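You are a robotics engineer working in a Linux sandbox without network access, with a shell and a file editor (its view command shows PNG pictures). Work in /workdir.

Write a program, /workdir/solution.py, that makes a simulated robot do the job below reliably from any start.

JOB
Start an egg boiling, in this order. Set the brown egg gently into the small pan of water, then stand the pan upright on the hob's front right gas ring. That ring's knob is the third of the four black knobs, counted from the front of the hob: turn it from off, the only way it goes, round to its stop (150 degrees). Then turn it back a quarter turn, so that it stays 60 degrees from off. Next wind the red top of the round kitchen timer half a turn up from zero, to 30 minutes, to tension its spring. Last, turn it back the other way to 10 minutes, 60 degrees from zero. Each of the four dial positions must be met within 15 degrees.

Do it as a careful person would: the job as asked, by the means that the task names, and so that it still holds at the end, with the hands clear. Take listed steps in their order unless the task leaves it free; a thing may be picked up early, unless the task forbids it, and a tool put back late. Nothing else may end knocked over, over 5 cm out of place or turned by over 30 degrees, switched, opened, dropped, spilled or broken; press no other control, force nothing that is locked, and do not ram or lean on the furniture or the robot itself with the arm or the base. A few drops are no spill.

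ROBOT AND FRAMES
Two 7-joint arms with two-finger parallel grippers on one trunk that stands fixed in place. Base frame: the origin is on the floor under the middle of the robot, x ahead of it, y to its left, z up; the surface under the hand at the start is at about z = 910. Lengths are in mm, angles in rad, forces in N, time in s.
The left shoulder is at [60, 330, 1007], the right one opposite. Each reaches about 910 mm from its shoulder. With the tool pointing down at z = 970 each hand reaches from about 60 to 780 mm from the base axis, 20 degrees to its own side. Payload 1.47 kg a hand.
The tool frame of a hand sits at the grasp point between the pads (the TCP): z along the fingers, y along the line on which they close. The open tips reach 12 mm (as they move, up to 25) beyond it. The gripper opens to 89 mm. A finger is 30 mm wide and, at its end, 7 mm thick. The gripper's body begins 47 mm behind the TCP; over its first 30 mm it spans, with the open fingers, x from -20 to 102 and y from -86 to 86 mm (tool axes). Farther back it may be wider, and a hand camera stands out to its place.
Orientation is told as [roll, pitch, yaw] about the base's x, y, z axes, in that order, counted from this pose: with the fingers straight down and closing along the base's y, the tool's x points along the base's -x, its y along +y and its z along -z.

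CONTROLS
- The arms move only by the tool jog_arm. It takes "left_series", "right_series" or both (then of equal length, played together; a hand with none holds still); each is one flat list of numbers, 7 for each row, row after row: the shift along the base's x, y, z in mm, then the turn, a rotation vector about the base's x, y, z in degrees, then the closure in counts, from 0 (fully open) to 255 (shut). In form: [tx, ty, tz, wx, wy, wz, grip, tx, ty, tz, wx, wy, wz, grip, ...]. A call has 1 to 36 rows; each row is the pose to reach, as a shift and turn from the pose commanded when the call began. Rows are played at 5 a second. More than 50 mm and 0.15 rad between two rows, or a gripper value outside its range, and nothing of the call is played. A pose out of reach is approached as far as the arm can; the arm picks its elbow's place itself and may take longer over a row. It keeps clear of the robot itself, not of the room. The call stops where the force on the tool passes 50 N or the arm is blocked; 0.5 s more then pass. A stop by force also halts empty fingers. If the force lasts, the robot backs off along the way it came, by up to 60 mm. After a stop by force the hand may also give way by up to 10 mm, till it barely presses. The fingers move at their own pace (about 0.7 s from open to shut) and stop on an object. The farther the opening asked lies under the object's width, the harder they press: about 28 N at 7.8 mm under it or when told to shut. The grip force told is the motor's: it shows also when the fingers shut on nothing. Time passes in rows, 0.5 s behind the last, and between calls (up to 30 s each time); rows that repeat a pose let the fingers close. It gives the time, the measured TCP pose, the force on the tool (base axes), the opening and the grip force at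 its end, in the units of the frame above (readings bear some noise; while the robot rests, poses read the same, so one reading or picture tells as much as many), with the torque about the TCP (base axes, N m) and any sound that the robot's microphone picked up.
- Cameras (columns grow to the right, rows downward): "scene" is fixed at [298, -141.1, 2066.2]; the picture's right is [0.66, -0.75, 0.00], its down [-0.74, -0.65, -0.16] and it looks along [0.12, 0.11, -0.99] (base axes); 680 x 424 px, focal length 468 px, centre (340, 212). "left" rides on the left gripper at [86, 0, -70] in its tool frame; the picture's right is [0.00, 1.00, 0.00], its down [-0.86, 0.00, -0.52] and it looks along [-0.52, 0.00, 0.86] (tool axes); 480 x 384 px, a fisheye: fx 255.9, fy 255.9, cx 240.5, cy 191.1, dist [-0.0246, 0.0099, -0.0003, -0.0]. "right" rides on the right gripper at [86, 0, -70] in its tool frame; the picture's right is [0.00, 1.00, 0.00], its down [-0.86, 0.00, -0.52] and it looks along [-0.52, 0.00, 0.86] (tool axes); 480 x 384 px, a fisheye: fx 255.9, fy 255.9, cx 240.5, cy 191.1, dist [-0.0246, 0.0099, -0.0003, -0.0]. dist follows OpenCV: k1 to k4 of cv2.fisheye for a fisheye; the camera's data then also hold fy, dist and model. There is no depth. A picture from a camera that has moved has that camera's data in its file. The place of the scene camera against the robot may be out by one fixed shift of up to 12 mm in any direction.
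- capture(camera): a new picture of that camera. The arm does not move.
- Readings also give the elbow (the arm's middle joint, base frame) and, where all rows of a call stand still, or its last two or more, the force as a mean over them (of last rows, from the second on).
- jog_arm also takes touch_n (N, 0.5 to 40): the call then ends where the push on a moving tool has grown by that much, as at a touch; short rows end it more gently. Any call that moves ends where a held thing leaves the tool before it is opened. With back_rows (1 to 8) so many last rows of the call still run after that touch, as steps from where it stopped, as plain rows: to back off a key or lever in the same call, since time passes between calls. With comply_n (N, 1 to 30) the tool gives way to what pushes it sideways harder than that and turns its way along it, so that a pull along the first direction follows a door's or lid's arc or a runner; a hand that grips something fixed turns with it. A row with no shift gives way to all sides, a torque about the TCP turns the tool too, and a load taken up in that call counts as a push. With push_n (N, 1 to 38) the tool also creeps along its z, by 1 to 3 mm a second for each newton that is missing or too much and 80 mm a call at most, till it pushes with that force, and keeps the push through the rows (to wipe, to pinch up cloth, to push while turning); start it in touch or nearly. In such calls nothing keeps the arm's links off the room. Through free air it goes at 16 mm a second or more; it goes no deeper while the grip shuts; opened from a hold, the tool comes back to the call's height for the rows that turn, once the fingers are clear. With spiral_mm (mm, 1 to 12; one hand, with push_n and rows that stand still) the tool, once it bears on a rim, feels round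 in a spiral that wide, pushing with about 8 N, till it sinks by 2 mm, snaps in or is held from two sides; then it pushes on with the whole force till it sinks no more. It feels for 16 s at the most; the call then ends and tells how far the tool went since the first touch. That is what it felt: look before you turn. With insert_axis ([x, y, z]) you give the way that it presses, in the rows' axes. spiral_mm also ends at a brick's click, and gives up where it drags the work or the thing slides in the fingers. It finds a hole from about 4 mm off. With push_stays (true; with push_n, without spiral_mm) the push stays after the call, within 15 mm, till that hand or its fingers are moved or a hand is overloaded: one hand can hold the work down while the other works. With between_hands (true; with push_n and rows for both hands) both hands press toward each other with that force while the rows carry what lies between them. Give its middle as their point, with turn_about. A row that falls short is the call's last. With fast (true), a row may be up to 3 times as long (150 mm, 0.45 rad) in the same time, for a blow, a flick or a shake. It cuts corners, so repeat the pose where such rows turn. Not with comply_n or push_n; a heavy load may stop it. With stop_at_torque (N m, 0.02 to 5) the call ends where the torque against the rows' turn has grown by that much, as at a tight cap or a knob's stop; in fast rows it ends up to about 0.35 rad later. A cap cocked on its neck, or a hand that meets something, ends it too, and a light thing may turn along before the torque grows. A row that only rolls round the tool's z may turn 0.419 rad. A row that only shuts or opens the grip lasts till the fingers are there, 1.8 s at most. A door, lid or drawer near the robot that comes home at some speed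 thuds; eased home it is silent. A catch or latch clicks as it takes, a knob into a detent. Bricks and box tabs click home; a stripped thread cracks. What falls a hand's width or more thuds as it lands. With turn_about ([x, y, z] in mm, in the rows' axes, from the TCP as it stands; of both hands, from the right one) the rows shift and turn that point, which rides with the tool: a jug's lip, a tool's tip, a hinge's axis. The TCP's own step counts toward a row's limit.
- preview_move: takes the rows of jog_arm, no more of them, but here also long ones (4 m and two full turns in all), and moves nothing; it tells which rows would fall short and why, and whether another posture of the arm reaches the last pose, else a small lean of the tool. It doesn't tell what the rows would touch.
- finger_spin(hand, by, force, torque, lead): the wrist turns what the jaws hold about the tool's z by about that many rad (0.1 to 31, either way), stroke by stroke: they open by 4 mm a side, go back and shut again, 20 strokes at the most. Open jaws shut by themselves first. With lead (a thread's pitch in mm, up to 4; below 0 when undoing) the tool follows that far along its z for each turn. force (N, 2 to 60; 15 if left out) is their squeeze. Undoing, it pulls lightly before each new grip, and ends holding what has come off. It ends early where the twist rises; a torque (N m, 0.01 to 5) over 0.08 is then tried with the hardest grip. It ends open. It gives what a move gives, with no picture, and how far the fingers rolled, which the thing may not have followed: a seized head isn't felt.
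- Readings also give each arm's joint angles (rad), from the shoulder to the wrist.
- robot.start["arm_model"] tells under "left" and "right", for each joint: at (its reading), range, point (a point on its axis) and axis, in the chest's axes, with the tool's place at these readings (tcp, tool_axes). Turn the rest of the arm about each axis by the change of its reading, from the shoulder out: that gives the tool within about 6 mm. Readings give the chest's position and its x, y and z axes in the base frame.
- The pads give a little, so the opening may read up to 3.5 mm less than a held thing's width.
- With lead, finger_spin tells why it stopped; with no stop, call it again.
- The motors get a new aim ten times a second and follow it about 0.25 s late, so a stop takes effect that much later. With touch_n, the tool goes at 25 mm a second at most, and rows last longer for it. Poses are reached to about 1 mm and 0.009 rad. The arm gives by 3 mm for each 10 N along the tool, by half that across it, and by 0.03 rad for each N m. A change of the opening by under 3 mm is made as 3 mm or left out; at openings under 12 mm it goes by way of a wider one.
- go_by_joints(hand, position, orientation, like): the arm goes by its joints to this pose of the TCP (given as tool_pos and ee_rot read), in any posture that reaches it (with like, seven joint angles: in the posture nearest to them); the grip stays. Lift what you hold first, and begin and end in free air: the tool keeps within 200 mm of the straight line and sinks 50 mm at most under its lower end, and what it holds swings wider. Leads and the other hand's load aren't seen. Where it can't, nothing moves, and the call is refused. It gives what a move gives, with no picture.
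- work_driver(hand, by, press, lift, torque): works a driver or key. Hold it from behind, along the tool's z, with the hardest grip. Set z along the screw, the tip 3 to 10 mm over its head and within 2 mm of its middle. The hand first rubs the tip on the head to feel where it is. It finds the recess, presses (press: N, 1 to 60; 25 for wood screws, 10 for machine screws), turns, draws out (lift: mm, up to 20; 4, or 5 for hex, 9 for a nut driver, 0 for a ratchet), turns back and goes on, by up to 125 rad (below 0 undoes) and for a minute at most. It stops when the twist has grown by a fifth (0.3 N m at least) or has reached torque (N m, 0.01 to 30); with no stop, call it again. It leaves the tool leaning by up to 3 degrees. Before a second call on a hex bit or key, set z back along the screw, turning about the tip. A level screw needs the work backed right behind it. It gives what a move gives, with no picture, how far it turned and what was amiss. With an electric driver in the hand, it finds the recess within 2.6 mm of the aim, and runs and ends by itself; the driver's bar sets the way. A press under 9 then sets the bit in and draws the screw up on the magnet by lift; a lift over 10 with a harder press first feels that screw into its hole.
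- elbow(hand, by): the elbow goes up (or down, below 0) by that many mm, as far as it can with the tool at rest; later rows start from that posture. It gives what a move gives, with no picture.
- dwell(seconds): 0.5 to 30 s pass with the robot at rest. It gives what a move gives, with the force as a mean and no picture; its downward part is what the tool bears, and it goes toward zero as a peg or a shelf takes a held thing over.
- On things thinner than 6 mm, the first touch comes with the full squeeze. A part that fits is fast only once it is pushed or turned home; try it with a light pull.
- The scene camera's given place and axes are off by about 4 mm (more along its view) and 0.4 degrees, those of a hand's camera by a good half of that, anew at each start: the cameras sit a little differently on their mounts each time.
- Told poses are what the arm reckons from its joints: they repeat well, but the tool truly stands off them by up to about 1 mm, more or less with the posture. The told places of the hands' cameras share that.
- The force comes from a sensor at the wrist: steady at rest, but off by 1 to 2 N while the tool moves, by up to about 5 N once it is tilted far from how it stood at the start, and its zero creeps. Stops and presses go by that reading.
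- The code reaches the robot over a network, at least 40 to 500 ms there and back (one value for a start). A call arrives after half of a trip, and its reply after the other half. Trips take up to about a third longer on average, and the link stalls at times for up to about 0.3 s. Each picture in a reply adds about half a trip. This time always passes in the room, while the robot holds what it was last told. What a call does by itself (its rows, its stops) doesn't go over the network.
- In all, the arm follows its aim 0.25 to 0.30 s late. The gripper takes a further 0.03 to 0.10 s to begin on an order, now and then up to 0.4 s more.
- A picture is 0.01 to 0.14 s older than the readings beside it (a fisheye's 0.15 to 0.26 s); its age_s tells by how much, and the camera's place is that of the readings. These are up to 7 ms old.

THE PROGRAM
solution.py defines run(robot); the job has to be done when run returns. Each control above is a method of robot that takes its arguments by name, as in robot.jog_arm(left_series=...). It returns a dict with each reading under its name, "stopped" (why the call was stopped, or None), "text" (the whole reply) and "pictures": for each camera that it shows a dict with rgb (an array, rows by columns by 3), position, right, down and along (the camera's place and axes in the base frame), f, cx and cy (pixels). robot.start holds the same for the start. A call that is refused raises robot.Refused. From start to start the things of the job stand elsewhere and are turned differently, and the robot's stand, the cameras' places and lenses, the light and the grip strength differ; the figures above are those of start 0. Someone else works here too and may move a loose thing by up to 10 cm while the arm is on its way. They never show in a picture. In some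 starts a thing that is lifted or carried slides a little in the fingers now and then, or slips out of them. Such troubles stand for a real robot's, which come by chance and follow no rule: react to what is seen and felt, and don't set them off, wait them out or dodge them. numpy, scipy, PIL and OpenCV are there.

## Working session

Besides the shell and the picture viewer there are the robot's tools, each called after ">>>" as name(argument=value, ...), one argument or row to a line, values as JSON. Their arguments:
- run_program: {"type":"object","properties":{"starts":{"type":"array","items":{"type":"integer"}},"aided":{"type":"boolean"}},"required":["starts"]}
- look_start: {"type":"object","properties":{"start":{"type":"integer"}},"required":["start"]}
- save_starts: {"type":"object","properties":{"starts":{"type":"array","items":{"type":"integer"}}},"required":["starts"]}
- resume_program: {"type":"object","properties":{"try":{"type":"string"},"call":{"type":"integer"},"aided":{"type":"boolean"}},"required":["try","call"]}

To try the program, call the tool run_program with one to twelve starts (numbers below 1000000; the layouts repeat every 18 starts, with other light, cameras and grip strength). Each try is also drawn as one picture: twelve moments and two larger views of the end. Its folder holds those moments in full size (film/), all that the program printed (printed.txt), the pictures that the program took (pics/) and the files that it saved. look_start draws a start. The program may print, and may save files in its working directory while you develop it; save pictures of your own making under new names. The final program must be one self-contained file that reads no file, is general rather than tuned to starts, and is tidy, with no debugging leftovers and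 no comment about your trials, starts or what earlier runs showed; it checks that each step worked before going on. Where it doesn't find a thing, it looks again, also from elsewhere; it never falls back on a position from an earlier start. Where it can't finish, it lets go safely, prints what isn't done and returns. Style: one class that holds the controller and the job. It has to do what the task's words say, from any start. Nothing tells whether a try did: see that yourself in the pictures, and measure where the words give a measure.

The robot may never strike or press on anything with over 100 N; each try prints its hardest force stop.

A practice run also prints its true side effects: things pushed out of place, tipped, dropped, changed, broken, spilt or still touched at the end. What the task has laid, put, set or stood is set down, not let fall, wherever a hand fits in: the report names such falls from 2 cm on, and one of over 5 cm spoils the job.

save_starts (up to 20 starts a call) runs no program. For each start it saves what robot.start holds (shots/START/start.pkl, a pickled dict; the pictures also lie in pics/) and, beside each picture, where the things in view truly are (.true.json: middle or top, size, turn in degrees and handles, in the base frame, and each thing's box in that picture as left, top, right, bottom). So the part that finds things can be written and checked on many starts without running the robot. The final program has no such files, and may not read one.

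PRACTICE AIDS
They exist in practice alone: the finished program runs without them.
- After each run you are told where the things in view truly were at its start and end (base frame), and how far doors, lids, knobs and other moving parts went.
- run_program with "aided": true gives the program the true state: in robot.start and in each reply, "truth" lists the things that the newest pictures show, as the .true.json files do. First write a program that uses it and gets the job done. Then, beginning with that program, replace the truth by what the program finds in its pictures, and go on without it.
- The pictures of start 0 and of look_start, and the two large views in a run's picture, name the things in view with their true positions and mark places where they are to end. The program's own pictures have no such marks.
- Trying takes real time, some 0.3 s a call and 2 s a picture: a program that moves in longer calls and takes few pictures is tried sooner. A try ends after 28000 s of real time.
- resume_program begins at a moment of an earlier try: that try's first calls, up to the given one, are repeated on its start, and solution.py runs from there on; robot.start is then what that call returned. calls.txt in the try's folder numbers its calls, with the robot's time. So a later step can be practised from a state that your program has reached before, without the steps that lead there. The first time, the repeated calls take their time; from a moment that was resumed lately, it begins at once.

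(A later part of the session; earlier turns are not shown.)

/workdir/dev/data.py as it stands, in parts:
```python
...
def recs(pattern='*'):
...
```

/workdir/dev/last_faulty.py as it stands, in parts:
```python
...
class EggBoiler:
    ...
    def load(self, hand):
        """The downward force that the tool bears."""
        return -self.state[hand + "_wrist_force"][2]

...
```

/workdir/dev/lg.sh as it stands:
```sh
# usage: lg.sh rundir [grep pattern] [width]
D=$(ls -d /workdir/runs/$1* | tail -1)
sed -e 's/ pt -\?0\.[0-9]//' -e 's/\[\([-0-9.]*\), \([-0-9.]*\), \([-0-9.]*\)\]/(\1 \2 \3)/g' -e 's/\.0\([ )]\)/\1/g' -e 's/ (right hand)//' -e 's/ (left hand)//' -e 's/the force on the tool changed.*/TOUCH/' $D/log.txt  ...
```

>>> resume_program(
  try="021_start33",
  call=132,
  aided=true,
)

```text
start 33: the program ran to its end; ended at 277 s after 0 calls; force stops 0; side effects: hen egg does not stay where it was left; picture: runs/022_start33/film.png
truly, at the start (base frame, mm): egg middle [356.0, -119.0, 929.0], turned -139.0 degrees; milk pan top [624.0, -252.0, 915.0], turned -178.0 degrees; milk pan middle [549.0, -251.0, 959.0], turned -178.0 degrees; front right gas ring top [480.0, 280.0, 953.0], turned -90.0 degrees; front right hob knob middle [550.0, 112.0, 929.0], turned to 0.0 degrees (shut 0.0, open 150.0); dial middle [432.0, -31.0, 958.0], turned to 0.0 degrees (shut 0.0, open 355.0); cork middle [370.0, -320.0, 928.0], turned -90.0 degrees; kitchen timer middle [432.0, -31.0, 927.0], turned 86.0 degrees; front left hob knob middle [410.0, 112.0, 929.0], turned to 0.0 degrees (shut 0.0, open 150.0); back left hob knob middle [480.0, 112.0, 929.0], turned to 0.0 degrees (shut 0.0, open 150.0)
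truly, at the end (base frame, mm): egg middle [473.0, 281.0, 977.0], turned -106.0 degrees; milk pan top [482.0, 281.0, 958.0], turned -145.0 degrees; milk pan middle [418.0, 242.0, 1002.0], turned -145.0 degrees; front right gas ring top [480.0, 280.0, 953.0], turned -90.0 degrees; front right hob knob middle [550.0, 112.0, 929.0], turned to 60.8 degrees (shut 0.0, open 150.0); dial middle [432.0, -32.0, 958.0], turned to 58.6 degrees (shut 0.0, open 355.0); cork middle [370.0, -320.0, 928.0], turned -90.0 degrees; oven function dial middle [290.0, 455.0, 819.0], turned to 45.0 degrees (shut 0.0, open 160.0); left pan support middle [600.0, 525.0, 935.0], turned -90.0 degrees; kitchen timer middle [432.0, -32.0, 927.0], turned 86.0 degrees; right pan support middle [600.0, 280.0, 935.0], turned -90.0 degrees
truly, parts that move: front right hob knob turns from 0 (shut) to 150 (open) degrees: 0 at the start, 0 to 148.8 on the way, 60.8 at the end; dial turns from 0 (shut) to 355 (open) degrees: 0 at the start, 0 to 178 on the way, 58.6 at the end; front left hob knob turns from 0 (shut) to 150 (open) degrees: 0 at the start, 0 to 0 on the way, 0 at the end; back left hob knob turns from 0 (shut) to 150 (open) degrees: 0 at the start, 0 to 0 on the way, 0 at the end; back right hob knob turns from 0 (shut) to 150 (open) degrees: 0 at the start, 0 to 0 on the way, 0 at the end; oven function dial turns from 0 (shut) to 160 (open) degrees: 45 at the start, 45 to 45 on the way, 45 at the end; dishwasher door turns from 0 (shut) to 88 (open) degrees: -0 at the start, -0 to -0 on the way, -0 at the end
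{'name': 'egg', 'centre': [473.0, 281.0, 977.0], 'size': [43.0, 43.0, 57.0], 'yaw': -106.0, 'tilt': 98, 'foot_top_z': [946.0, 1009.0]}
{'name': 'milk pan', 'top': [482.0, 281.0, 958.0], 'size': [93.0, 93.0], 'yaw': -145.0}
{'name': 'milk pan', 'centre': [418.0, 242.0, 1002.0], 'size': [288.0, 145.0, 98.0], 'yaw': -145.0, 'tilt': 0, 'foot_top_z': [953.0, 1051.0], 'handles': [[350.0, 190.0, 1029.0]]}
{'name': 'left pan support', 'centre': [600.0, 525.0, 935.0], 'size': [234.0, 472.0, 36.0], 'yaw': -90.0, 'tilt': 0, 'foot_top_z': [917.0, 953.0]}
{'name': 'right pan support', 'centre': [600.0, 280.0, 935.0], 'size': [234.0, 472.0, 36.0], 'yaw': -90.0, 'tilt': 0, 'foot_top_z': [917.0, 953.0]}
```

>>> resume_program(
  try="021_start33",
  call=68,
  aided=true,
)

```text
start 33: the program ran to its end; ended at 146 s after 0 calls; force stops 0; side effects: none; picture: runs/023_start33/film.png
truly, at the start (base frame, mm): egg middle [356.0, -119.0, 929.0], turned -139.0 degrees; milk pan top [624.0, -252.0, 915.0], turned -178.0 degrees; milk pan middle [549.0, -251.0, 959.0], turned -178.0 degrees; front right gas ring top [480.0, 280.0, 953.0], turned -90.0 degrees; front right hob knob middle [550.0, 112.0, 929.0], turned to 0.0 degrees (shut 0.0, open 150.0); dial middle [432.0, -31.0, 958.0], turned to 0.0 degrees (shut 0.0, open 355.0); cork middle [370.0, -320.0, 928.0], turned -90.0 degrees; kitchen timer middle [432.0, -31.0, 927.0], turned 86.0 degrees; front left hob knob middle [410.0, 112.0, 929.0], turned to 0.0 degrees (shut 0.0, open 150.0); back left hob knob middle [480.0, 112.0, 929.0], turned to 0.0 degrees (shut 0.0, open 150.0)
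truly, at the end (base frame, mm): egg middle [473.0, 281.0, 977.0], turned -106.0 degrees; milk pan top [482.0, 281.0, 958.0], turned -145.0 degrees; milk pan middle [418.0, 242.0, 1002.0], turned -145.0 degrees; front right gas ring top [480.0, 280.0, 953.0], turned -90.0 degrees; front right hob knob middle [550.0, 112.0, 929.0], turned to 0.0 degrees (shut 0.0, open 150.0); dial middle [432.0, -31.0, 958.0], turned to 0.0 degrees (shut 0.0, open 355.0); kitchen timer middle [432.0, -31.0, 927.0], turned 86.0 degrees; cork middle [370.0, -320.0, 928.0], turned -90.0 degrees; front left hob knob middle [410.0, 112.0, 929.0], turned to 0.0 degrees (shut 0.0, open 150.0); back left hob knob middle [480.0, 112.0, 929.0], turned to 0.0 degrees (shut 0.0, open 150.0); oven function dial middle [290.0, 455.0, 819.0], turned to 45.0 degrees (shut 0.0, open 160.0); back right hob knob middle [620.0, 112.0, 929.0], turned to 0.0 degrees (shut 0.0, open 150.0); left pan support middle [600.0, 525.0, 935.0], turned -90.0 degrees; kitchen roll middle [750.0, -33.0, 1042.0], turned -90.0 degrees; kitchen roll holder middle [750.0, -33.0, 1058.0], turned -90.0 degrees; right pan support middle [600.0, 280.0, 935.0], turned -90.0 degrees
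truly, parts that move: front right hob knob turns from 0 (shut) to 150 (open) degrees: 0 at the start, 0 to 0 on the way, 0 at the end; dial turns from 0 (shut) to 355 (open) degrees: 0 at the start, 0 to 0 on the way, 0 at the end; front left hob knob turns from 0 (shut) to 150 (open) degrees: 0 at the start, 0 to 0 on the way, 0 at the end; back left hob knob turns from 0 (shut) to 150 (open) degrees: 0 at the start, 0 to 0 on the way, 0 at the end; back right hob knob turns from 0 (shut) to 150 (open) degrees: 0 at the start, 0 to 0 on the way, 0 at the end; oven function dial turns from 0 (shut) to 160 (open) degrees: 45 at the start, 45 to 45 on the way, 45 at the end; dishwasher door turns from 0 (shut) to 88 (open) degrees: -0 at the start, -0 to -0 on the way, -0 at the end
{'name': 'egg', 'centre': [473.0, 281.0, 977.0], 'size': [43.0, 43.0, 57.0], 'yaw': -106.0, 'tilt': 98, 'foot_top_z': [946.0, 1009.0]}
{'name': 'milk pan', 'top': [482.0, 281.0, 958.0], 'size': [93.0, 93.0], 'yaw': -145.0}
{'name': 'milk pan', 'centre': [418.0, 242.0, 1002.0], 'size': [288.0, 145.0, 98.0], 'yaw': -145.0, 'tilt': 0, 'foot_top_z': [953.0, 1051.0], 'handles': [[350.0, 190.0, 1029.0]]}
{'name': 'left pan support', 'centre': [600.0, 525.0, 935.0], 'size': [234.0, 472.0, 36.0], 'yaw': -90.0, 'tilt': 0, 'foot_top_z': [917.0, 953.0]}
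{'name': 'right pan support', 'centre': [600.0, 280.0, 935.0], 'size': [234.0, 472.0, 36.0], 'yaw': -90.0, 'tilt': 0, 'foot_top_z': [917.0, 953.0]}
```

>>> resume_program(
  try="021_start33",
  call=36,
  aided=true,
)

```text
start 33: the program ran to its end; ended at 77 s after 0 calls; force stops 0; side effects: none; picture: runs/024_start33/film.png
truly, at the start (base frame, mm): egg middle [356.0, -119.0, 929.0], turned -139.0 degrees; milk pan top [624.0, -252.0, 915.0], turned -178.0 degrees; milk pan middle [549.0, -251.0, 959.0], turned -178.0 degrees; front right gas ring top [480.0, 280.0, 953.0], turned -90.0 degrees; front right hob knob middle [550.0, 112.0, 929.0], turned to 0.0 degrees (shut 0.0, open 150.0); dial middle [432.0, -31.0, 958.0], turned to 0.0 degrees (shut 0.0, open 355.0); cork middle [370.0, -320.0, 928.0], turned -90.0 degrees; kitchen timer middle [432.0, -31.0, 927.0], turned 86.0 degrees; front left hob knob middle [410.0, 112.0, 929.0], turned to 0.0 degrees (shut 0.0, open 150.0); back left hob knob middle [480.0, 112.0, 929.0], turned to 0.0 degrees (shut 0.0, open 150.0)
truly, at the end (base frame, mm): egg middle [625.0, -252.0, 934.0], turned -139.0 degrees; milk pan top [624.0, -252.0, 915.0], turned -178.0 degrees; milk pan middle [549.0, -251.0, 959.0], turned -178.0 degrees; front right gas ring top [480.0, 280.0, 953.0], turned -90.0 degrees; front right hob knob middle [550.0, 112.0, 929.0], turned to 0.0 degrees (shut 0.0, open 150.0); dial middle [432.0, -31.0, 958.0], turned to 0.0 degrees (shut 0.0, open 355.0); kitchen timer middle [432.0, -31.0, 927.0], turned 86.0 degrees; cork middle [370.0, -320.0, 928.0], turned -90.0 degrees; oven function dial middle [290.0, 455.0, 819.0], turned to 45.0 degrees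 (shut 0.0, open 160.0); left pan support middle [600.0, 525.0, 935.0], turned -90.0 degrees; front left hob knob middle [410.0, 112.0, 929.0], turned to 0.0 degrees (shut 0.0, open 150.0); back left hob knob middle [480.0, 112.0, 929.0], turned to 0.0 degrees (shut 0.0, open 150.0); right pan support middle [600.0, 280.0, 935.0], turned -90.0 degrees
truly, parts that move: front right hob knob turns from 0 (shut) to 150 (open) degrees: 0 at the start, 0 to 0 on the way, 0 at the end; dial turns from 0 (shut) to 355 (open) degrees: 0 at the start, 0 to 0 on the way, 0 at the end; front left hob knob turns from 0 (shut) to 150 (open) degrees: 0 at the start, 0 to 0 on the way, 0 at the end; back left hob knob turns from 0 (shut) to 150 (open) degrees: 0 at the start, 0 to 0 on the way, 0 at the end; back right hob knob turns from 0 (shut) to 150 (open) degrees: 0 at the start, 0 to 0 on the way, 0 at the end; oven function dial turns from 0 (shut) to 160 (open) degrees: 45 at the start, 45 to 45 on the way, 45 at the end; dishwasher door turns from 0 (shut) to 88 (open) degrees: -0 at the start, -0 to -0 on the way, -0 at the end
{'name': 'egg', 'centre': [625.0, -252.0, 934.0], 'size': [43.0, 43.0, 57.0], 'yaw': -139.0, 'tilt': 98, 'foot_top_z': [903.0, 966.0]}
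{'name': 'milk pan', 'top': [624.0, -252.0, 915.0], 'size': [93.0, 93.0], 'yaw': -178.0}
{'name': 'milk pan', 'centre': [549.0, -251.0, 959.0], 'size': [288.0, 145.0, 98.0], 'yaw': -178.0, 'tilt': 0, 'foot_top_z': [910.0, 1008.0], 'handles': [[464.0, -258.0, 986.0]]}
{'name': 'left pan support', 'centre': [600.0, 525.0, 935.0], 'size': [234.0, 472.0, 36.0], 'yaw': -90.0, 'tilt': 0, 'foot_top_z': [917.0, 953.0]}
{'name': 'right pan support', 'centre': [600.0, 280.0, 935.0], 'size': [234.0, 472.0, 36.0], 'yaw': -90.0, 'tilt': 0, 'foot_top_z': [917.0, 953.0]}
```

```bash
cd /workdir && cat > solution.py <<'E'
def run(robot):
    for k in range(4):
        r = robot.dwell(seconds=2)
        r = robot.capture(camera='scene')
        print(r['clock'], [(t['centre'], t['yaw'], t['tilt']) for t in r.get('truth', []) or [] if t['name'] == 'egg'])
E
```

```text
(no output)
```

>>> resume_program(
  try="021_start33",
  call=132,
  aided=true,
)

```text
start 33: the program crashed; ended at 280 s after 2 calls; force stops 0; side effects: hen egg does not stay where it was left; picture: runs/025_start33/film.png
truly, at the start (base frame, mm): egg middle [356.0, -119.0, 929.0], turned -139.0 degrees; milk pan top [624.0, -252.0, 915.0], turned -178.0 degrees; milk pan middle [549.0, -251.0, 959.0], turned -178.0 degrees; front right gas ring top [480.0, 280.0, 953.0], turned -90.0 degrees; front right hob knob middle [550.0, 112.0, 929.0], turned to 0.0 degrees (shut 0.0, open 150.0); dial middle [432.0, -31.0, 958.0], turned to 0.0 degrees (shut 0.0, open 355.0); cork middle [370.0, -320.0, 928.0], turned -90.0 degrees; kitchen timer middle [432.0, -31.0, 927.0], turned 86.0 degrees; front left hob knob middle [410.0, 112.0, 929.0], turned to 0.0 degrees (shut 0.0, open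 150.0); back left hob knob middle [480.0, 112.0, 929.0], turned to 0.0 degrees (shut 0.0, open 150.0)
truly, at the end (base frame, mm): egg middle [473.0, 281.0, 977.0], turned -106.0 degrees; milk pan top [482.0, 281.0, 958.0], turned -145.0 degrees; milk pan middle [418.0, 242.0, 1002.0], turned -145.0 degrees; front right gas ring top [480.0, 280.0, 953.0], turned -90.0 degrees; front right hob knob middle [550.0, 112.0, 929.0], turned to 60.8 degrees (shut 0.0, open 150.0); dial middle [432.0, -32.0, 958.0], turned to 58.3 degrees (shut 0.0, open 355.0); cork middle [370.0, -320.0, 928.0], turned -90.0 degrees; left pan support middle [600.0, 525.0, 935.0], turned -90.0 degrees; kitchen timer middle [432.0, -32.0, 927.0], turned 86.0 degrees; oven temperature dial middle [290.0, 265.0, 819.0], turned to 0.0 degrees (shut 0.0, open 250.0); right pan support middle [600.0, 280.0, 935.0], turned -90.0 degrees
truly, parts that move: front right hob knob turns from 0 (shut) to 150 (open) degrees: 0 at the start, 0 to 60.8 on the way, 60.8 at the end; dial turns from 0 (shut) to 355 (open) degrees: 0 at the start, 0 to 58.6 on the way, 58.3 at the end; front left hob knob turns from 0 (shut) to 150 (open) degrees: 0 at the start, 0 to 0 on the way, 0 at the end; back left hob knob turns from 0 (shut) to 150 (open) degrees: 0 at the start, 0 to 0 on the way, 0 at the end; oven temperature dial turns from 0 (shut) to 250 (open) degrees: 0 at the start, 0 to 0 on the way, 0 at the end
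Traceback (most recent call last):
  File "solution.py", line 5, in run
    print(r['clock'], [(t['centre'], t['yaw'], t['tilt']) for t in r.get('truth', []) or [] if t['name'] == 'egg'])
          ~^^^^^^^^^
KeyError: 'clock'
```

```bash
cd /workdir && python3 - <<'E'
import json,glob,numpy as np,re
for d in sorted(glob.glob('runs/0*')):
    try: R=json.load(open(d+'/recs.json'))
    except Exception: continue
    e=[r['truth'] for r in R if 'egg' in r['truth'] and 'milk pan_top' in r['truth']]
    if e:
        t=e[-1]; o=np.array(t['egg']['centre'])-t['milk pan_top']['top']
        first=[x for x in e if np.linalg.norm((np.array(x['egg']['centre'])-x['milk pan_top']['top'])[:2])<30]
        o1=np.array(first[0]['egg']['centre'])-first[0]['milk pan_top']['top'] if first else None
        print(d,'end off',o,'yaw',t['egg']['yaw'],t['egg']['tilt'],'pan',t['milk pan_top']['top'],t['milk pan_top']['yaw'],'first',o1)
    else:
        L=open(d+'/log.txt').read().split('\n')
        s=[l.strip()[:70] for l in L if re.search('SEE find_(pan|egg) \[',l)][-2:]
        print(d,s)
E
grep -n "" runs/021_start33/calls.txt | sed -n '86,132p' | tr '\n' ' '; sh dev/lg.sh 021_start33 '^ ?(2[3-7][0-9])[. ]' 150
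```

```text
runs/012_start1 end off [ 0. 16. 21.] yaw -167.0 113 pan [529.0, 281.0, 958.0] -145.0 first [  0.   0. 102.]
runs/013_start3 end off [10.  4. 20.] yaw -53.0 94 pan [478.0, 280.0, 958.0] -145.0 first [  1.   1. 102.]
runs/013_start6 end off [ 3. -3. 19.] yaw 67.0 102 pan [531.0, 230.0, 958.0] -145.0 first [ -1.  -2. 126.]
runs/014_start3 end off [-164.  119.   15.] yaw -30.0 94 pan [563.0, -244.0, 915.0] -83.0 first None
runs/015_start14 end off [ 7. -2. 19.] yaw 70.0 98 pan [532.0, 276.0, 958.0] -146.0 first [  1.  -1. 122.]
runs/016_start18 end off [ 1. 13. 19.] yaw 173.0 98 pan [486.0, 328.0, 958.0] -145.0 first [ -3.   3. 122.]
runs/016_start19 end off [ 0. 15. 19.] yaw -93.0 98 pan [531.0, 272.0, 958.0] -145.0 first [  6.  -1. 121.]
runs/016_start21 end off [ 1.  2. 20.] yaw -46.0 94 pan [481.0, 285.0, 958.0] -146.0 first [  1.   2. 122.]
runs/016_start24 end off [  3.  -2. 122.] yaw 33.0 102 pan [676.0, -263.0, 915.0] -176.0 first [  3.  -2. 122.]
runs/017_start24 end off [-253.  -15.   14.] yaw 53.0 102 pan [676.0, -263.0, 915.0] -176.0 first None
runs/018_start22 end off [-1.  8. 19.] yaw -72.0 98 pan [530.0, 281.0, 958.0] -146.0 first [  3.   0. 121.]
runs/018_start23 end off [ 4.  1. 20.] yaw 180.0 94 pan [479.0, 231.0, 958.0] -145.0 first [  1.   1. 121.]
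runs/018_start25 end off [ -3. -16.  19.] yaw 70.0 98 pan [528.0, 281.0, 958.0] -145.0 first [  2.  -3. 122.]
runs/018_start27 end off [-7.  9. 20.] yaw -48.0 92 pan [531.0, 286.0, 958.0] -145.0 first [  1.  -5. 121.]
runs/018_start28 end off [ 1. -3. 19.] yaw -11.0 102 pan [526.0, 279.0, 958.0] -145.0 first [  3.   1. 120.]
runs/018_start42 end off [-14.   6.  20.] yaw -28.0 92 pan [532.0, 234.0, 958.0] -145.0 first [ -5.   2. 121.]
runs/019_start29 ['SEE find_pan [[485.2, 276.0], -146.0] dbg 0.76', 'SEE find_egg [[482.5, 283.6], -142.3] dbg [[21.4, 26.0], 0.02, 0.19]']
runs/019_start30 ['SEE find_pan [[531.7, 277.4], -145.3] dbg 0.76', 'SEE find_egg [[508.5, 272.4], 107.5] dbg [[21.0, 28.8], 0.04, 0.14]']
runs/019_start33 ['SEE find_pan [[479.6, 286.0], -146.0] dbg 0.75', 'SEE find_egg [[464.0, 281.2], 158.2] dbg [[20.7, 26.4], 0.03, 0.18]']
runs/019_start34 ['SEE find_pan [[534.2, 234.2], -145.0] dbg 0.75', 'SEE find_egg [[535.9, 240.0], 108.3] dbg [[21.0, 27.6], 0.03, 0.2]']
runs/019_start35 ['SEE find_pan [[535.9, 280.7], -144.7] dbg 0.74', 'SEE find_egg [[541.3, 264.1], -160.1] dbg [[21.2, 25.7], 0.04, 0.31]']
runs/020_start30 ['SEE find_pan [[532.7, 278.7], -145.1] dbg 0.76', 'SEE find_egg [[533.2, 276.9], 115.1] dbg [[19.9, 27.6], 0.03, 0.19]']
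runs/020_start40 ['SEE find_pan [[531.9, 279.6], -145.0] dbg 0.77', 'SEE find_egg [[532.5, 289.9], -179.2] dbg [[21.2, 26.6], 0.02, 0.2]']
runs/020_start43 ['SEE find_pan [[536.7, 278.5], -146.2] dbg 0.74', 'SEE find_egg [[531.1, 292.4], -141.0] dbg [[21.2, 25.6], 0.03, 0.19]']
runs/021_start27 end off [-6. -3. 19.] yaw -33.0 102 pan [526.0, 285.0, 958.0] -145.0 first [ -1.  -4. 103.]
runs/021_start29 end off [  5414.  -2000. -60966.] yaw -11.0 110 pan [481.0, 272.0, 956.0] -141.0 first None
runs/021_start33 end off [-9.  0. 19.] yaw -106.0 98 pan [482.0, 281.0, 958.0] -145.0 first [ -1.  -1. 104.]
86:86 184.9 s jog_arm 87:87 187.4 s jog_arm 88:88 187.8 s capture 89:89 190.2 s jog_arm 90:90 194.4 s jog_arm 91:91 195.9 s jog_arm 92:92 200.2 s jog_arm 93:93 200.5 s capture 94:94 203.8 s jog_arm 95:95 204.2 s capture 96:96 207.0 s jog_arm 97:97 207.4 s capture 98:98 212.2 s jog_arm 99:99 212.6 s capture 100:100 215.8 s jog_arm 101:101 216.3 s capture 102:102 219.7 s jog_arm 103:103 220.0 s capture 104:104 222.3 s jog_arm 105:105 222.7 s capture 106:106 227.6 s jog_arm 107:107 227.9 s capture 108:108 229.5 s jog_arm 109:109 231.6 s jog_arm 110:110 233.6 s jog_arm 111:111 235.3 s jog_arm 112:112 236.7 s jog_arm 113:113 240.7 s jog_arm 114:114 242.2 s jog_arm 115:115 244.3 s jog_arm 116:116 245.8 s jog_arm 117:117 249.7 s jog_arm 118:118 250.1 s capture 119:119 251.9 s jog_arm 120:120 252.3 s capture 121:121 253.9 s jog_arm 122:122 256.0 s jog_arm 123:123 258.0 s jog_arm 124:124 259.7 s jog_arm 125:125 261.0 s jog_arm 126:126 263.9 s jog_arm 127:127 265.5 s jog_arm 128:128 267.2 s jog_arm 129:129 268.8 s jog_arm 130:130 272.4 s jog_arm 131:131 272.9 s capture 132:132 276.8 s jog_arm  231.6 r feel_down<turn_timer<set_timer n6 p (432 -30.1 976.8) y -100.3 F (-0.1 0.5 -0.2) M (-0.1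 -0.01 0) w 80.2/80 gf 0 {'touch_n': 4} 
 233.6 r hold<fingers<turn_timer n3 p (432.1 -29.9 977.3) y -100.1 F (-0.4 0.3 0) M (-0.08 -0.02 0.01) w 61.6/0 gf 22 
 235.3 r hold<turn_timer<set_timer n4 p (432.8 -29.6 976.9) y -100.1 F (-4.6 -4 18.8) M (-0.25 0.19 0.01) w 61.6/0 gf 22 {'push_n': 18.7} 
 236.7 r turn_timer<set_timer n2 p (432.8 -29.6 976.9) y -100.1 F (-1.6 0.1 17.3) M (-0.17 0.19 -0.02) w 61.6/0 gf 22 {'push_n': 18.7} 
 240.7 r twist<turn_timer<set_timer n15 p (432.5 -30.5 975.7) y -279.4 F (-2.2 -2.3 18.8) M (-0.15 -0.07 0.11) w 61.6/0 gf 22 {'push_n': 18.7} 
 242.2 r hold<turn_timer<set_timer n3 p (431.8 -30.7 975.8) y -279.6 F (1.2 1.2 2.7) M (-0.01 -0.25 0.02) w 61.2/0 gf 22 {'push_n': 2} 
 244.3 r hold<fingers<turn_timer n3 p (430.5 -31.4 973.6) y -279.6 F (-0.4 0.5 0) M (-0.08 -0.05 0.01) w 79.4/80 gf 0 
 245.8 r go<rise<turn_timer n3 p (430.5 -31.5 1013.6) y -279.6 F (-0.4 0.8 -0.2) M (-0.12 -0.06 0.01) w 79.4/80 gf 0 {'fast': False} 
 249.7 r go<travel<view_scale n14 p (434.7 -28.2 1004.5) y -156 pt -14.8 F (-0.3 0.6 0.1) M (-0.11 -0.03 0.04) w 88.9/89 gf 0 {'fast': True} 
 251.9 r go<travel<sight_timer n3 p (430.7 -30.3 1012.8) y -155.8 F (-0.5 0.3 0.1) M (-0.04 -0.06 0.01) w 79.4/80 gf 0 {'fast': False} 
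 253.9 r go<turn_timer<set_timer n2 p (432 -30.4 1005) y -155.8 F (-0.4 0.3 0.2) M (-0.06 -0.05 0.02) w 79.4/80 gf 0 {'fast': False} 
 256 r feel_down<turn_timer<set_timer n6 p (432 -30.3 976.6) y -155.8 F (0.1 0.4 -0.1) M (-0.07 0.02 0.01) w 79.4/80 gf 0 {'touch_n': 4} 
 258 r hold<fingers<turn_timer n3 p (432 -30.4 976.9) y -155.8 F (0.2 0.5 0) M (-0.11 -0.01 0.02) w 61.6/0 gf 22 
 259.7 r hold<turn_timer<set_timer n4 p (432.6 -29.6 976.6) y -155.8 F (-6.3 -4.1 18.6) M (-0.2 0.11 0.03) w 61.6/0 gf 22 {'push_n': 18.275} 
 261 r turn_timer<set_timer n2 p (432.6 -29.6 976.6) y -155.8 F (-1.5 -0.1 16.7) M (-0.09 0.07 0.03) w 61.6/0 gf 22 {'push_n': 18.275} 
 263.9 r twist<turn_timer<set_timer n10 p (432.2 -29.8 975.8) y -38.6 F (-2.1 -0.3 18.3) M (-0.16 0.07 -0.11) w 61.6/0 gf 22 {'push_n': 18.275} 
 265.5 r hold<turn_timer<set_timer n3 p (431.1 -31 975.7) y -38.2 F (0.7 1.9 3.2) M (0.14 -0.21 0.02) w 61.6/0 gf 21 {'push_n': 2} 
 267.2 r hold<fingers<turn_timer n3 p (431 -31.7 972.8) y -38.2 F (-0.1 0.4 -0.4) M (-0.08 -0.01 0.02) w 79.4/80 gf 0 
 268.8 r go<rise<turn_timer n3 p (429.8 -31.8 1014.3) y -38.2 F (0.2 0.6 -0.3) M (-0.1 0.04 0.01) w 79.4/80 gf 0 {'fast': False} 
 272.4 r go<travel<view_scale n13 p (435.7 -28.9 1004.1) y -156.8 pt -14.9 F (-0.1 0.8 0) M (-0.12 -0.02 0.04) w 88.9/89 gf 0 {'fast': True} 
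 276.8 r go<travel<park n14 p (299.9 -330.5 1170.1) y -44.9 F (0 0.6 -0.2) M (-0.1 0 0.01) w 88.9/89 gf 0 {'fast': True} <stdin>:13: SyntaxWarning: invalid escape sequence '\['
```

```bash
cd /workdir && cat > solution.py <<'E'
def run(robot):
    for k in range(2):
        t = robot.dwell(seconds=20)['clock']
        r = robot.capture(camera='scene')
        print(t, [(t['centre'], t['yaw'], t['tilt']) for t in r.get('truth', []) or [] if t['name'] == 'egg'])
E
```

```text
(no output)
```

>>> resume_program(
  try="021_start33",
  call=132,
  aided=true,
)

```text
start 33: the program ran to its end; ended at 320 s after 4 calls; force stops 0; side effects: hen egg does not stay where it was left; picture: runs/026_start33/film.png
truly, at the start (base frame, mm): egg middle [356.0, -119.0, 929.0], turned -139.0 degrees; milk pan top [624.0, -252.0, 915.0], turned -178.0 degrees; milk pan middle [549.0, -251.0, 959.0], turned -178.0 degrees; front right gas ring top [480.0, 280.0, 953.0], turned -90.0 degrees; front right hob knob middle [550.0, 112.0, 929.0], turned to 0.0 degrees (shut 0.0, open 150.0); dial middle [432.0, -31.0, 958.0], turned to 0.0 degrees (shut 0.0, open 355.0); cork middle [370.0, -320.0, 928.0], turned -90.0 degrees; kitchen timer middle [432.0, -31.0, 927.0], turned 86.0 degrees; front left hob knob middle [410.0, 112.0, 929.0], turned to 0.0 degrees (shut 0.0, open 150.0); back left hob knob middle [480.0, 112.0, 929.0], turned to 0.0 degrees (shut 0.0, open 150.0)
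truly, at the end (base frame, mm): egg middle [471.0, 281.0, 977.0], turned -106.0 degrees; milk pan top [482.0, 281.0, 958.0], turned -145.0 degrees; milk pan middle [418.0, 242.0, 1002.0], turned -145.0 degrees; front right gas ring top [480.0, 280.0, 953.0], turned -90.0 degrees; front right hob knob middle [550.0, 112.0, 929.0], turned to 60.8 degrees (shut 0.0, open 150.0); dial middle [432.0, -32.0, 958.0], turned to 54.3 degrees (shut 0.0, open 355.0); cork middle [370.0, -320.0, 928.0], turned -90.0 degrees; left pan support middle [600.0, 525.0, 935.0], turned -90.0 degrees; kitchen timer middle [432.0, -32.0, 927.0], turned 86.0 degrees; oven temperature dial middle [290.0, 265.0, 819.0], turned to 0.0 degrees (shut 0.0, open 250.0); right pan support middle [600.0, 280.0, 935.0], turned -90.0 degrees
truly, parts that move: front right hob knob turns from 0 (shut) to 150 (open) degrees: 0 at the start, 0 to 60.8 on the way, 60.8 at the end; dial turns from 0 (shut) to 355 (open) degrees: 0 at the start, 0 to 58.6 on the way, 54.3 at the end; front left hob knob turns from 0 (shut) to 150 (open) degrees: 0 at the start, 0 to 0 on the way, 0 at the end; back left hob knob turns from 0 (shut) to 150 (open) degrees: 0 at the start, 0 to 0 on the way, 0 at the end; oven temperature dial turns from 0 (shut) to 250 (open) degrees: 0 at the start, 0 to 0 on the way, 0 at the end
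297.7 [([472.0, 281.0, 977.0], -106.0, 98)]
319.2 [([471.0, 281.0, 977.0], -106.0, 98)]
```

>>> resume_program(
  try="021_start33",
  call=118,
  aided=true,
)

```text
start 33: the program ran to its end; ended at 294 s after 4 calls; force stops 0; side effects: none; picture: runs/027_start33/film.png
truly, at the start (base frame, mm): egg middle [356.0, -119.0, 929.0], turned -139.0 degrees; milk pan top [624.0, -252.0, 915.0], turned -178.0 degrees; milk pan middle [549.0, -251.0, 959.0], turned -178.0 degrees; front right gas ring top [480.0, 280.0, 953.0], turned -90.0 degrees; front right hob knob middle [550.0, 112.0, 929.0], turned to 0.0 degrees (shut 0.0, open 150.0); dial middle [432.0, -31.0, 958.0], turned to 0.0 degrees (shut 0.0, open 355.0); cork middle [370.0, -320.0, 928.0], turned -90.0 degrees; kitchen timer middle [432.0, -31.0, 927.0], turned 86.0 degrees; front left hob knob middle [410.0, 112.0, 929.0], turned to 0.0 degrees (shut 0.0, open 150.0); back left hob knob middle [480.0, 112.0, 929.0], turned to 0.0 degrees (shut 0.0, open 150.0)
truly, at the end (base frame, mm): egg middle [472.0, 281.0, 977.0], turned -106.0 degrees; milk pan top [482.0, 281.0, 958.0], turned -145.0 degrees; milk pan middle [418.0, 242.0, 1002.0], turned -145.0 degrees; front right gas ring top [480.0, 280.0, 953.0], turned -90.0 degrees; front right hob knob middle [550.0, 112.0, 929.0], turned to 60.8 degrees (shut 0.0, open 150.0); dial middle [432.0, -31.0, 958.0], turned to 172.8 degrees (shut 0.0, open 355.0); kitchen timer middle [432.0, -31.0, 927.0], turned 86.0 degrees; front left hob knob middle [410.0, 112.0, 929.0], turned to 0.0 degrees (shut 0.0, open 150.0); back left hob knob middle [480.0, 112.0, 929.0], turned to 0.0 degrees (shut 0.0, open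 150.0); back right hob knob middle [620.0, 112.0, 929.0], turned to 0.0 degrees (shut 0.0, open 150.0); cork middle [370.0, -320.0, 928.0], turned -90.0 degrees; kitchen roll holder middle [750.0, -33.0, 1058.0], turned -90.0 degrees; right pan support middle [600.0, 280.0, 935.0], turned -90.0 degrees; oven temperature dial middle [290.0, 265.0, 819.0], turned to 0.0 degrees (shut 0.0, open 250.0); left pan support middle [600.0, 525.0, 935.0], turned -90.0 degrees
truly, parts that move: front right hob knob turns from 0 (shut) to 150 (open) degrees: 0 at the start, 0 to 148.8 on the way, 60.8 at the end; dial turns from 0 (shut) to 355 (open) degrees: 0 at the start, 0 to 178 on the way, 172.8 at the end; front left hob knob turns from 0 (shut) to 150 (open) degrees: 0 at the start, 0 to 0 on the way, 0 at the end; back left hob knob turns from 0 (shut) to 150 (open) degrees: 0 at the start, 0 to 0 on the way, 0 at the end; back right hob knob turns from 0 (shut) to 150 (open) degrees: 0 at the start, 0 to 0 on the way, 0 at the end; oven temperature dial turns from 0 (shut) to 250 (open) degrees: 0 at the start, 0 to 0 on the way, 0 at the end
271.2 [([473.0, 281.0, 977.0], -106.0, 98)]
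292.7 [([472.0, 281.0, 977.0], -106.0, 98)]
```

```bash
cd /workdir && cat > solution.py <<'E'
def run(robot):
    for k in range(8):
        t = robot.dwell(seconds=28)['clock']
        r = robot.capture(camera='scene')
        print(t, [(t.get('centre'), t['yaw'], t.get('tilt')) for t in r.get('truth', []) or [] if t['name'] in ('egg', 'milk pan') and 'centre' in t])
E
```

```text
(no output)
```

>>> resume_program(
  try="021_start33",
  call=132,
  aided=true,
)

```text
start 33: the program ran to its end; ended at 513 s after 16 calls; force stops 0; side effects: none; picture: runs/028_start33/film.png
truly, at the start (base frame, mm): egg middle [356.0, -119.0, 929.0], turned -139.0 degrees; milk pan top [624.0, -252.0, 915.0], turned -178.0 degrees; milk pan middle [549.0, -251.0, 959.0], turned -178.0 degrees; front right gas ring top [480.0, 280.0, 953.0], turned -90.0 degrees; front right hob knob middle [550.0, 112.0, 929.0], turned to 0.0 degrees (shut 0.0, open 150.0); dial middle [432.0, -31.0, 958.0], turned to 0.0 degrees (shut 0.0, open 355.0); cork middle [370.0, -320.0, 928.0], turned -90.0 degrees; kitchen timer middle [432.0, -31.0, 927.0], turned 86.0 degrees; front left hob knob middle [410.0, 112.0, 929.0], turned to 0.0 degrees (shut 0.0, open 150.0); back left hob knob middle [480.0, 112.0, 929.0], turned to 0.0 degrees (shut 0.0, open 150.0)
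truly, at the end (base frame, mm): egg middle [464.0, 282.0, 978.0], turned -106.0 degrees; milk pan top [482.0, 281.0, 958.0], turned -145.0 degrees; milk pan middle [418.0, 242.0, 1002.0], turned -145.0 degrees; front right gas ring top [480.0, 280.0, 953.0], turned -90.0 degrees; front right hob knob middle [550.0, 112.0, 929.0], turned to 60.8 degrees (shut 0.0, open 150.0); dial middle [432.0, -32.0, 958.0], turned to 35.0 degrees (shut 0.0, open 355.0); cork middle [370.0, -320.0, 928.0], turned -90.0 degrees; left pan support middle [600.0, 525.0, 935.0], turned -90.0 degrees; kitchen timer middle [432.0, -32.0, 927.0], turned 86.0 degrees; oven temperature dial middle [290.0, 265.0, 819.0], turned to 0.0 degrees (shut 0.0, open 250.0); right pan support middle [600.0, 280.0, 935.0], turned -90.0 degrees
truly, parts that move: front right hob knob turns from 0 (shut) to 150 (open) degrees: 0 at the start, 0 to 60.8 on the way, 60.8 at the end; dial turns from 0 (shut) to 355 (open) degrees: 0 at the start, 0 to 58.6 on the way, 35 at the end; front left hob knob turns from 0 (shut) to 150 (open) degrees: 0 at the start, 0 to 0 on the way, 0 at the end; back left hob knob turns from 0 (shut) to 150 (open) degrees: 0 at the start, 0 to 0 on the way, 0 at the end; oven temperature dial turns from 0 (shut) to 250 (open) degrees: 0 at the start, 0 to 0 on the way, 0 at the end
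305.7 [([472.0, 281.0, 978.0], -105.0, 95), ([418.0, 242.0, 1002.0], -145.0, 0)]
335.3 [([470.0, 281.0, 977.0], -106.0, 98), ([418.0, 242.0, 1002.0], -145.0, 0)]
364.8 [([469.0, 281.0, 977.0], -106.0, 98), ([418.0, 242.0, 1002.0], -145.0, 0)]
394.3 [([468.0, 281.0, 978.0], -105.0, 95), ([418.0, 242.0, 1002.0], -145.0, 0)]
423.8 [([466.0, 281.0, 977.0], -106.0, 98), ([418.0, 242.0, 1002.0], -145.0, 0)]
453.3 [([466.0, 281.0, 978.0], -105.0, 96), ([418.0, 242.0, 1002.0], -145.0, 0)]
482.8 [([465.0, 282.0, 977.0], -106.0, 98), ([418.0, 242.0, 1002.0], -145.0, 0)]
512.3 [([464.0, 282.0, 978.0], -106.0, 96), ([418.0, 242.0, 1002.0], -145.0, 0)]
```

>>> resume_program(
  try="021_start33",
  call=68,
  aided=true,
)

```text
start 33: the program ran to its end; ended at 382 s after 16 calls; force stops 0; side effects: none; picture: runs/029_start33/film.png
truly, at the start (base frame, mm): egg middle [356.0, -119.0, 929.0], turned -139.0 degrees; milk pan top [624.0, -252.0, 915.0], turned -178.0 degrees; milk pan middle [549.0, -251.0, 959.0], turned -178.0 degrees; front right gas ring top [480.0, 280.0, 953.0], turned -90.0 degrees; front right hob knob middle [550.0, 112.0, 929.0], turned to 0.0 degrees (shut 0.0, open 150.0); dial middle [432.0, -31.0, 958.0], turned to 0.0 degrees (shut 0.0, open 355.0); cork middle [370.0, -320.0, 928.0], turned -90.0 degrees; kitchen timer middle [432.0, -31.0, 927.0], turned 86.0 degrees; front left hob knob middle [410.0, 112.0, 929.0], turned to 0.0 degrees (shut 0.0, open 150.0); back left hob knob middle [480.0, 112.0, 929.0], turned to 0.0 degrees (shut 0.0, open 150.0)
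truly, at the end (base frame, mm): egg middle [473.0, 281.0, 977.0], turned -106.0 degrees; milk pan top [482.0, 281.0, 958.0], turned -145.0 degrees; milk pan middle [418.0, 242.0, 1002.0], turned -145.0 degrees; front right gas ring top [480.0, 280.0, 953.0], turned -90.0 degrees; front right hob knob middle [550.0, 112.0, 929.0], turned to 0.0 degrees (shut 0.0, open 150.0); dial middle [432.0, -31.0, 958.0], turned to 0.0 degrees (shut 0.0, open 355.0); kitchen timer middle [432.0, -31.0, 927.0], turned 86.0 degrees; cork middle [370.0, -320.0, 928.0], turned -90.0 degrees; front left hob knob middle [410.0, 112.0, 929.0], turned to 0.0 degrees (shut 0.0, open 150.0); back left hob knob middle [480.0, 112.0, 929.0], turned to 0.0 degrees (shut 0.0, open 150.0); back right hob knob middle [620.0, 112.0, 929.0], turned to 0.0 degrees (shut 0.0, open 150.0); left pan support middle [600.0, 525.0, 935.0], turned -90.0 degrees; kitchen roll middle [750.0, -33.0, 1042.0], turned -90.0 degrees; kitchen roll holder middle [750.0, -33.0, 1058.0], turned -90.0 degrees; oven temperature dial middle [290.0, 265.0, 819.0], turned to 0.0 degrees (shut 0.0, open 250.0); right pan support middle [600.0, 280.0, 935.0], turned -90.0 degrees
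truly, parts that move: front right hob knob turns from 0 (shut) to 150 (open) degrees: 0 at the start, 0 to 0 on the way, 0 at the end; dial turns from 0 (shut) to 355 (open) degrees: 0 at the start, 0 to 0 on the way, 0 at the end; front left hob knob turns from 0 (shut) to 150 (open) degrees: 0 at the start, 0 to 0 on the way, 0 at the end; back left hob knob turns from 0 (shut) to 150 (open) degrees: 0 at the start, 0 to 0 on the way, 0 at the end; back right hob knob turns from 0 (shut) to 150 (open) degrees: 0 at the start, 0 to 0 on the way, 0 at the end; oven temperature dial turns from 0 (shut) to 250 (open) degrees: 0 at the start, 0 to 0 on the way, 0 at the end
174.3 [([473.0, 281.0, 977.0], -106.0, 98), ([418.0, 242.0, 1002.0], -145.0, 0)]
203.9 [([473.0, 281.0, 977.0], -106.0, 98), ([418.0, 242.0, 1002.0], -145.0, 0)]
233.3 [([473.0, 281.0, 977.0], -106.0, 98), ([418.0, 242.0, 1002.0], -145.0, 0)]
263.0 [([473.0, 281.0, 977.0], -106.0, 98), ([418.0, 242.0, 1002.0], -145.0, 0)]
292.5 [([473.0, 281.0, 977.0], -106.0, 98), ([418.0, 242.0, 1002.0], -145.0, 0)]
322.1 [([473.0, 281.0, 977.0], -106.0, 98), ([418.0, 242.0, 1002.0], -145.0, 0)]
351.6 [([473.0, 281.0, 977.0], -106.0, 98), ([418.0, 242.0, 1002.0], -145.0, 0)]
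381.1 [([473.0, 281.0, 977.0], -106.0, 98), ([418.0, 242.0, 1002.0], -145.0, 0)]
```

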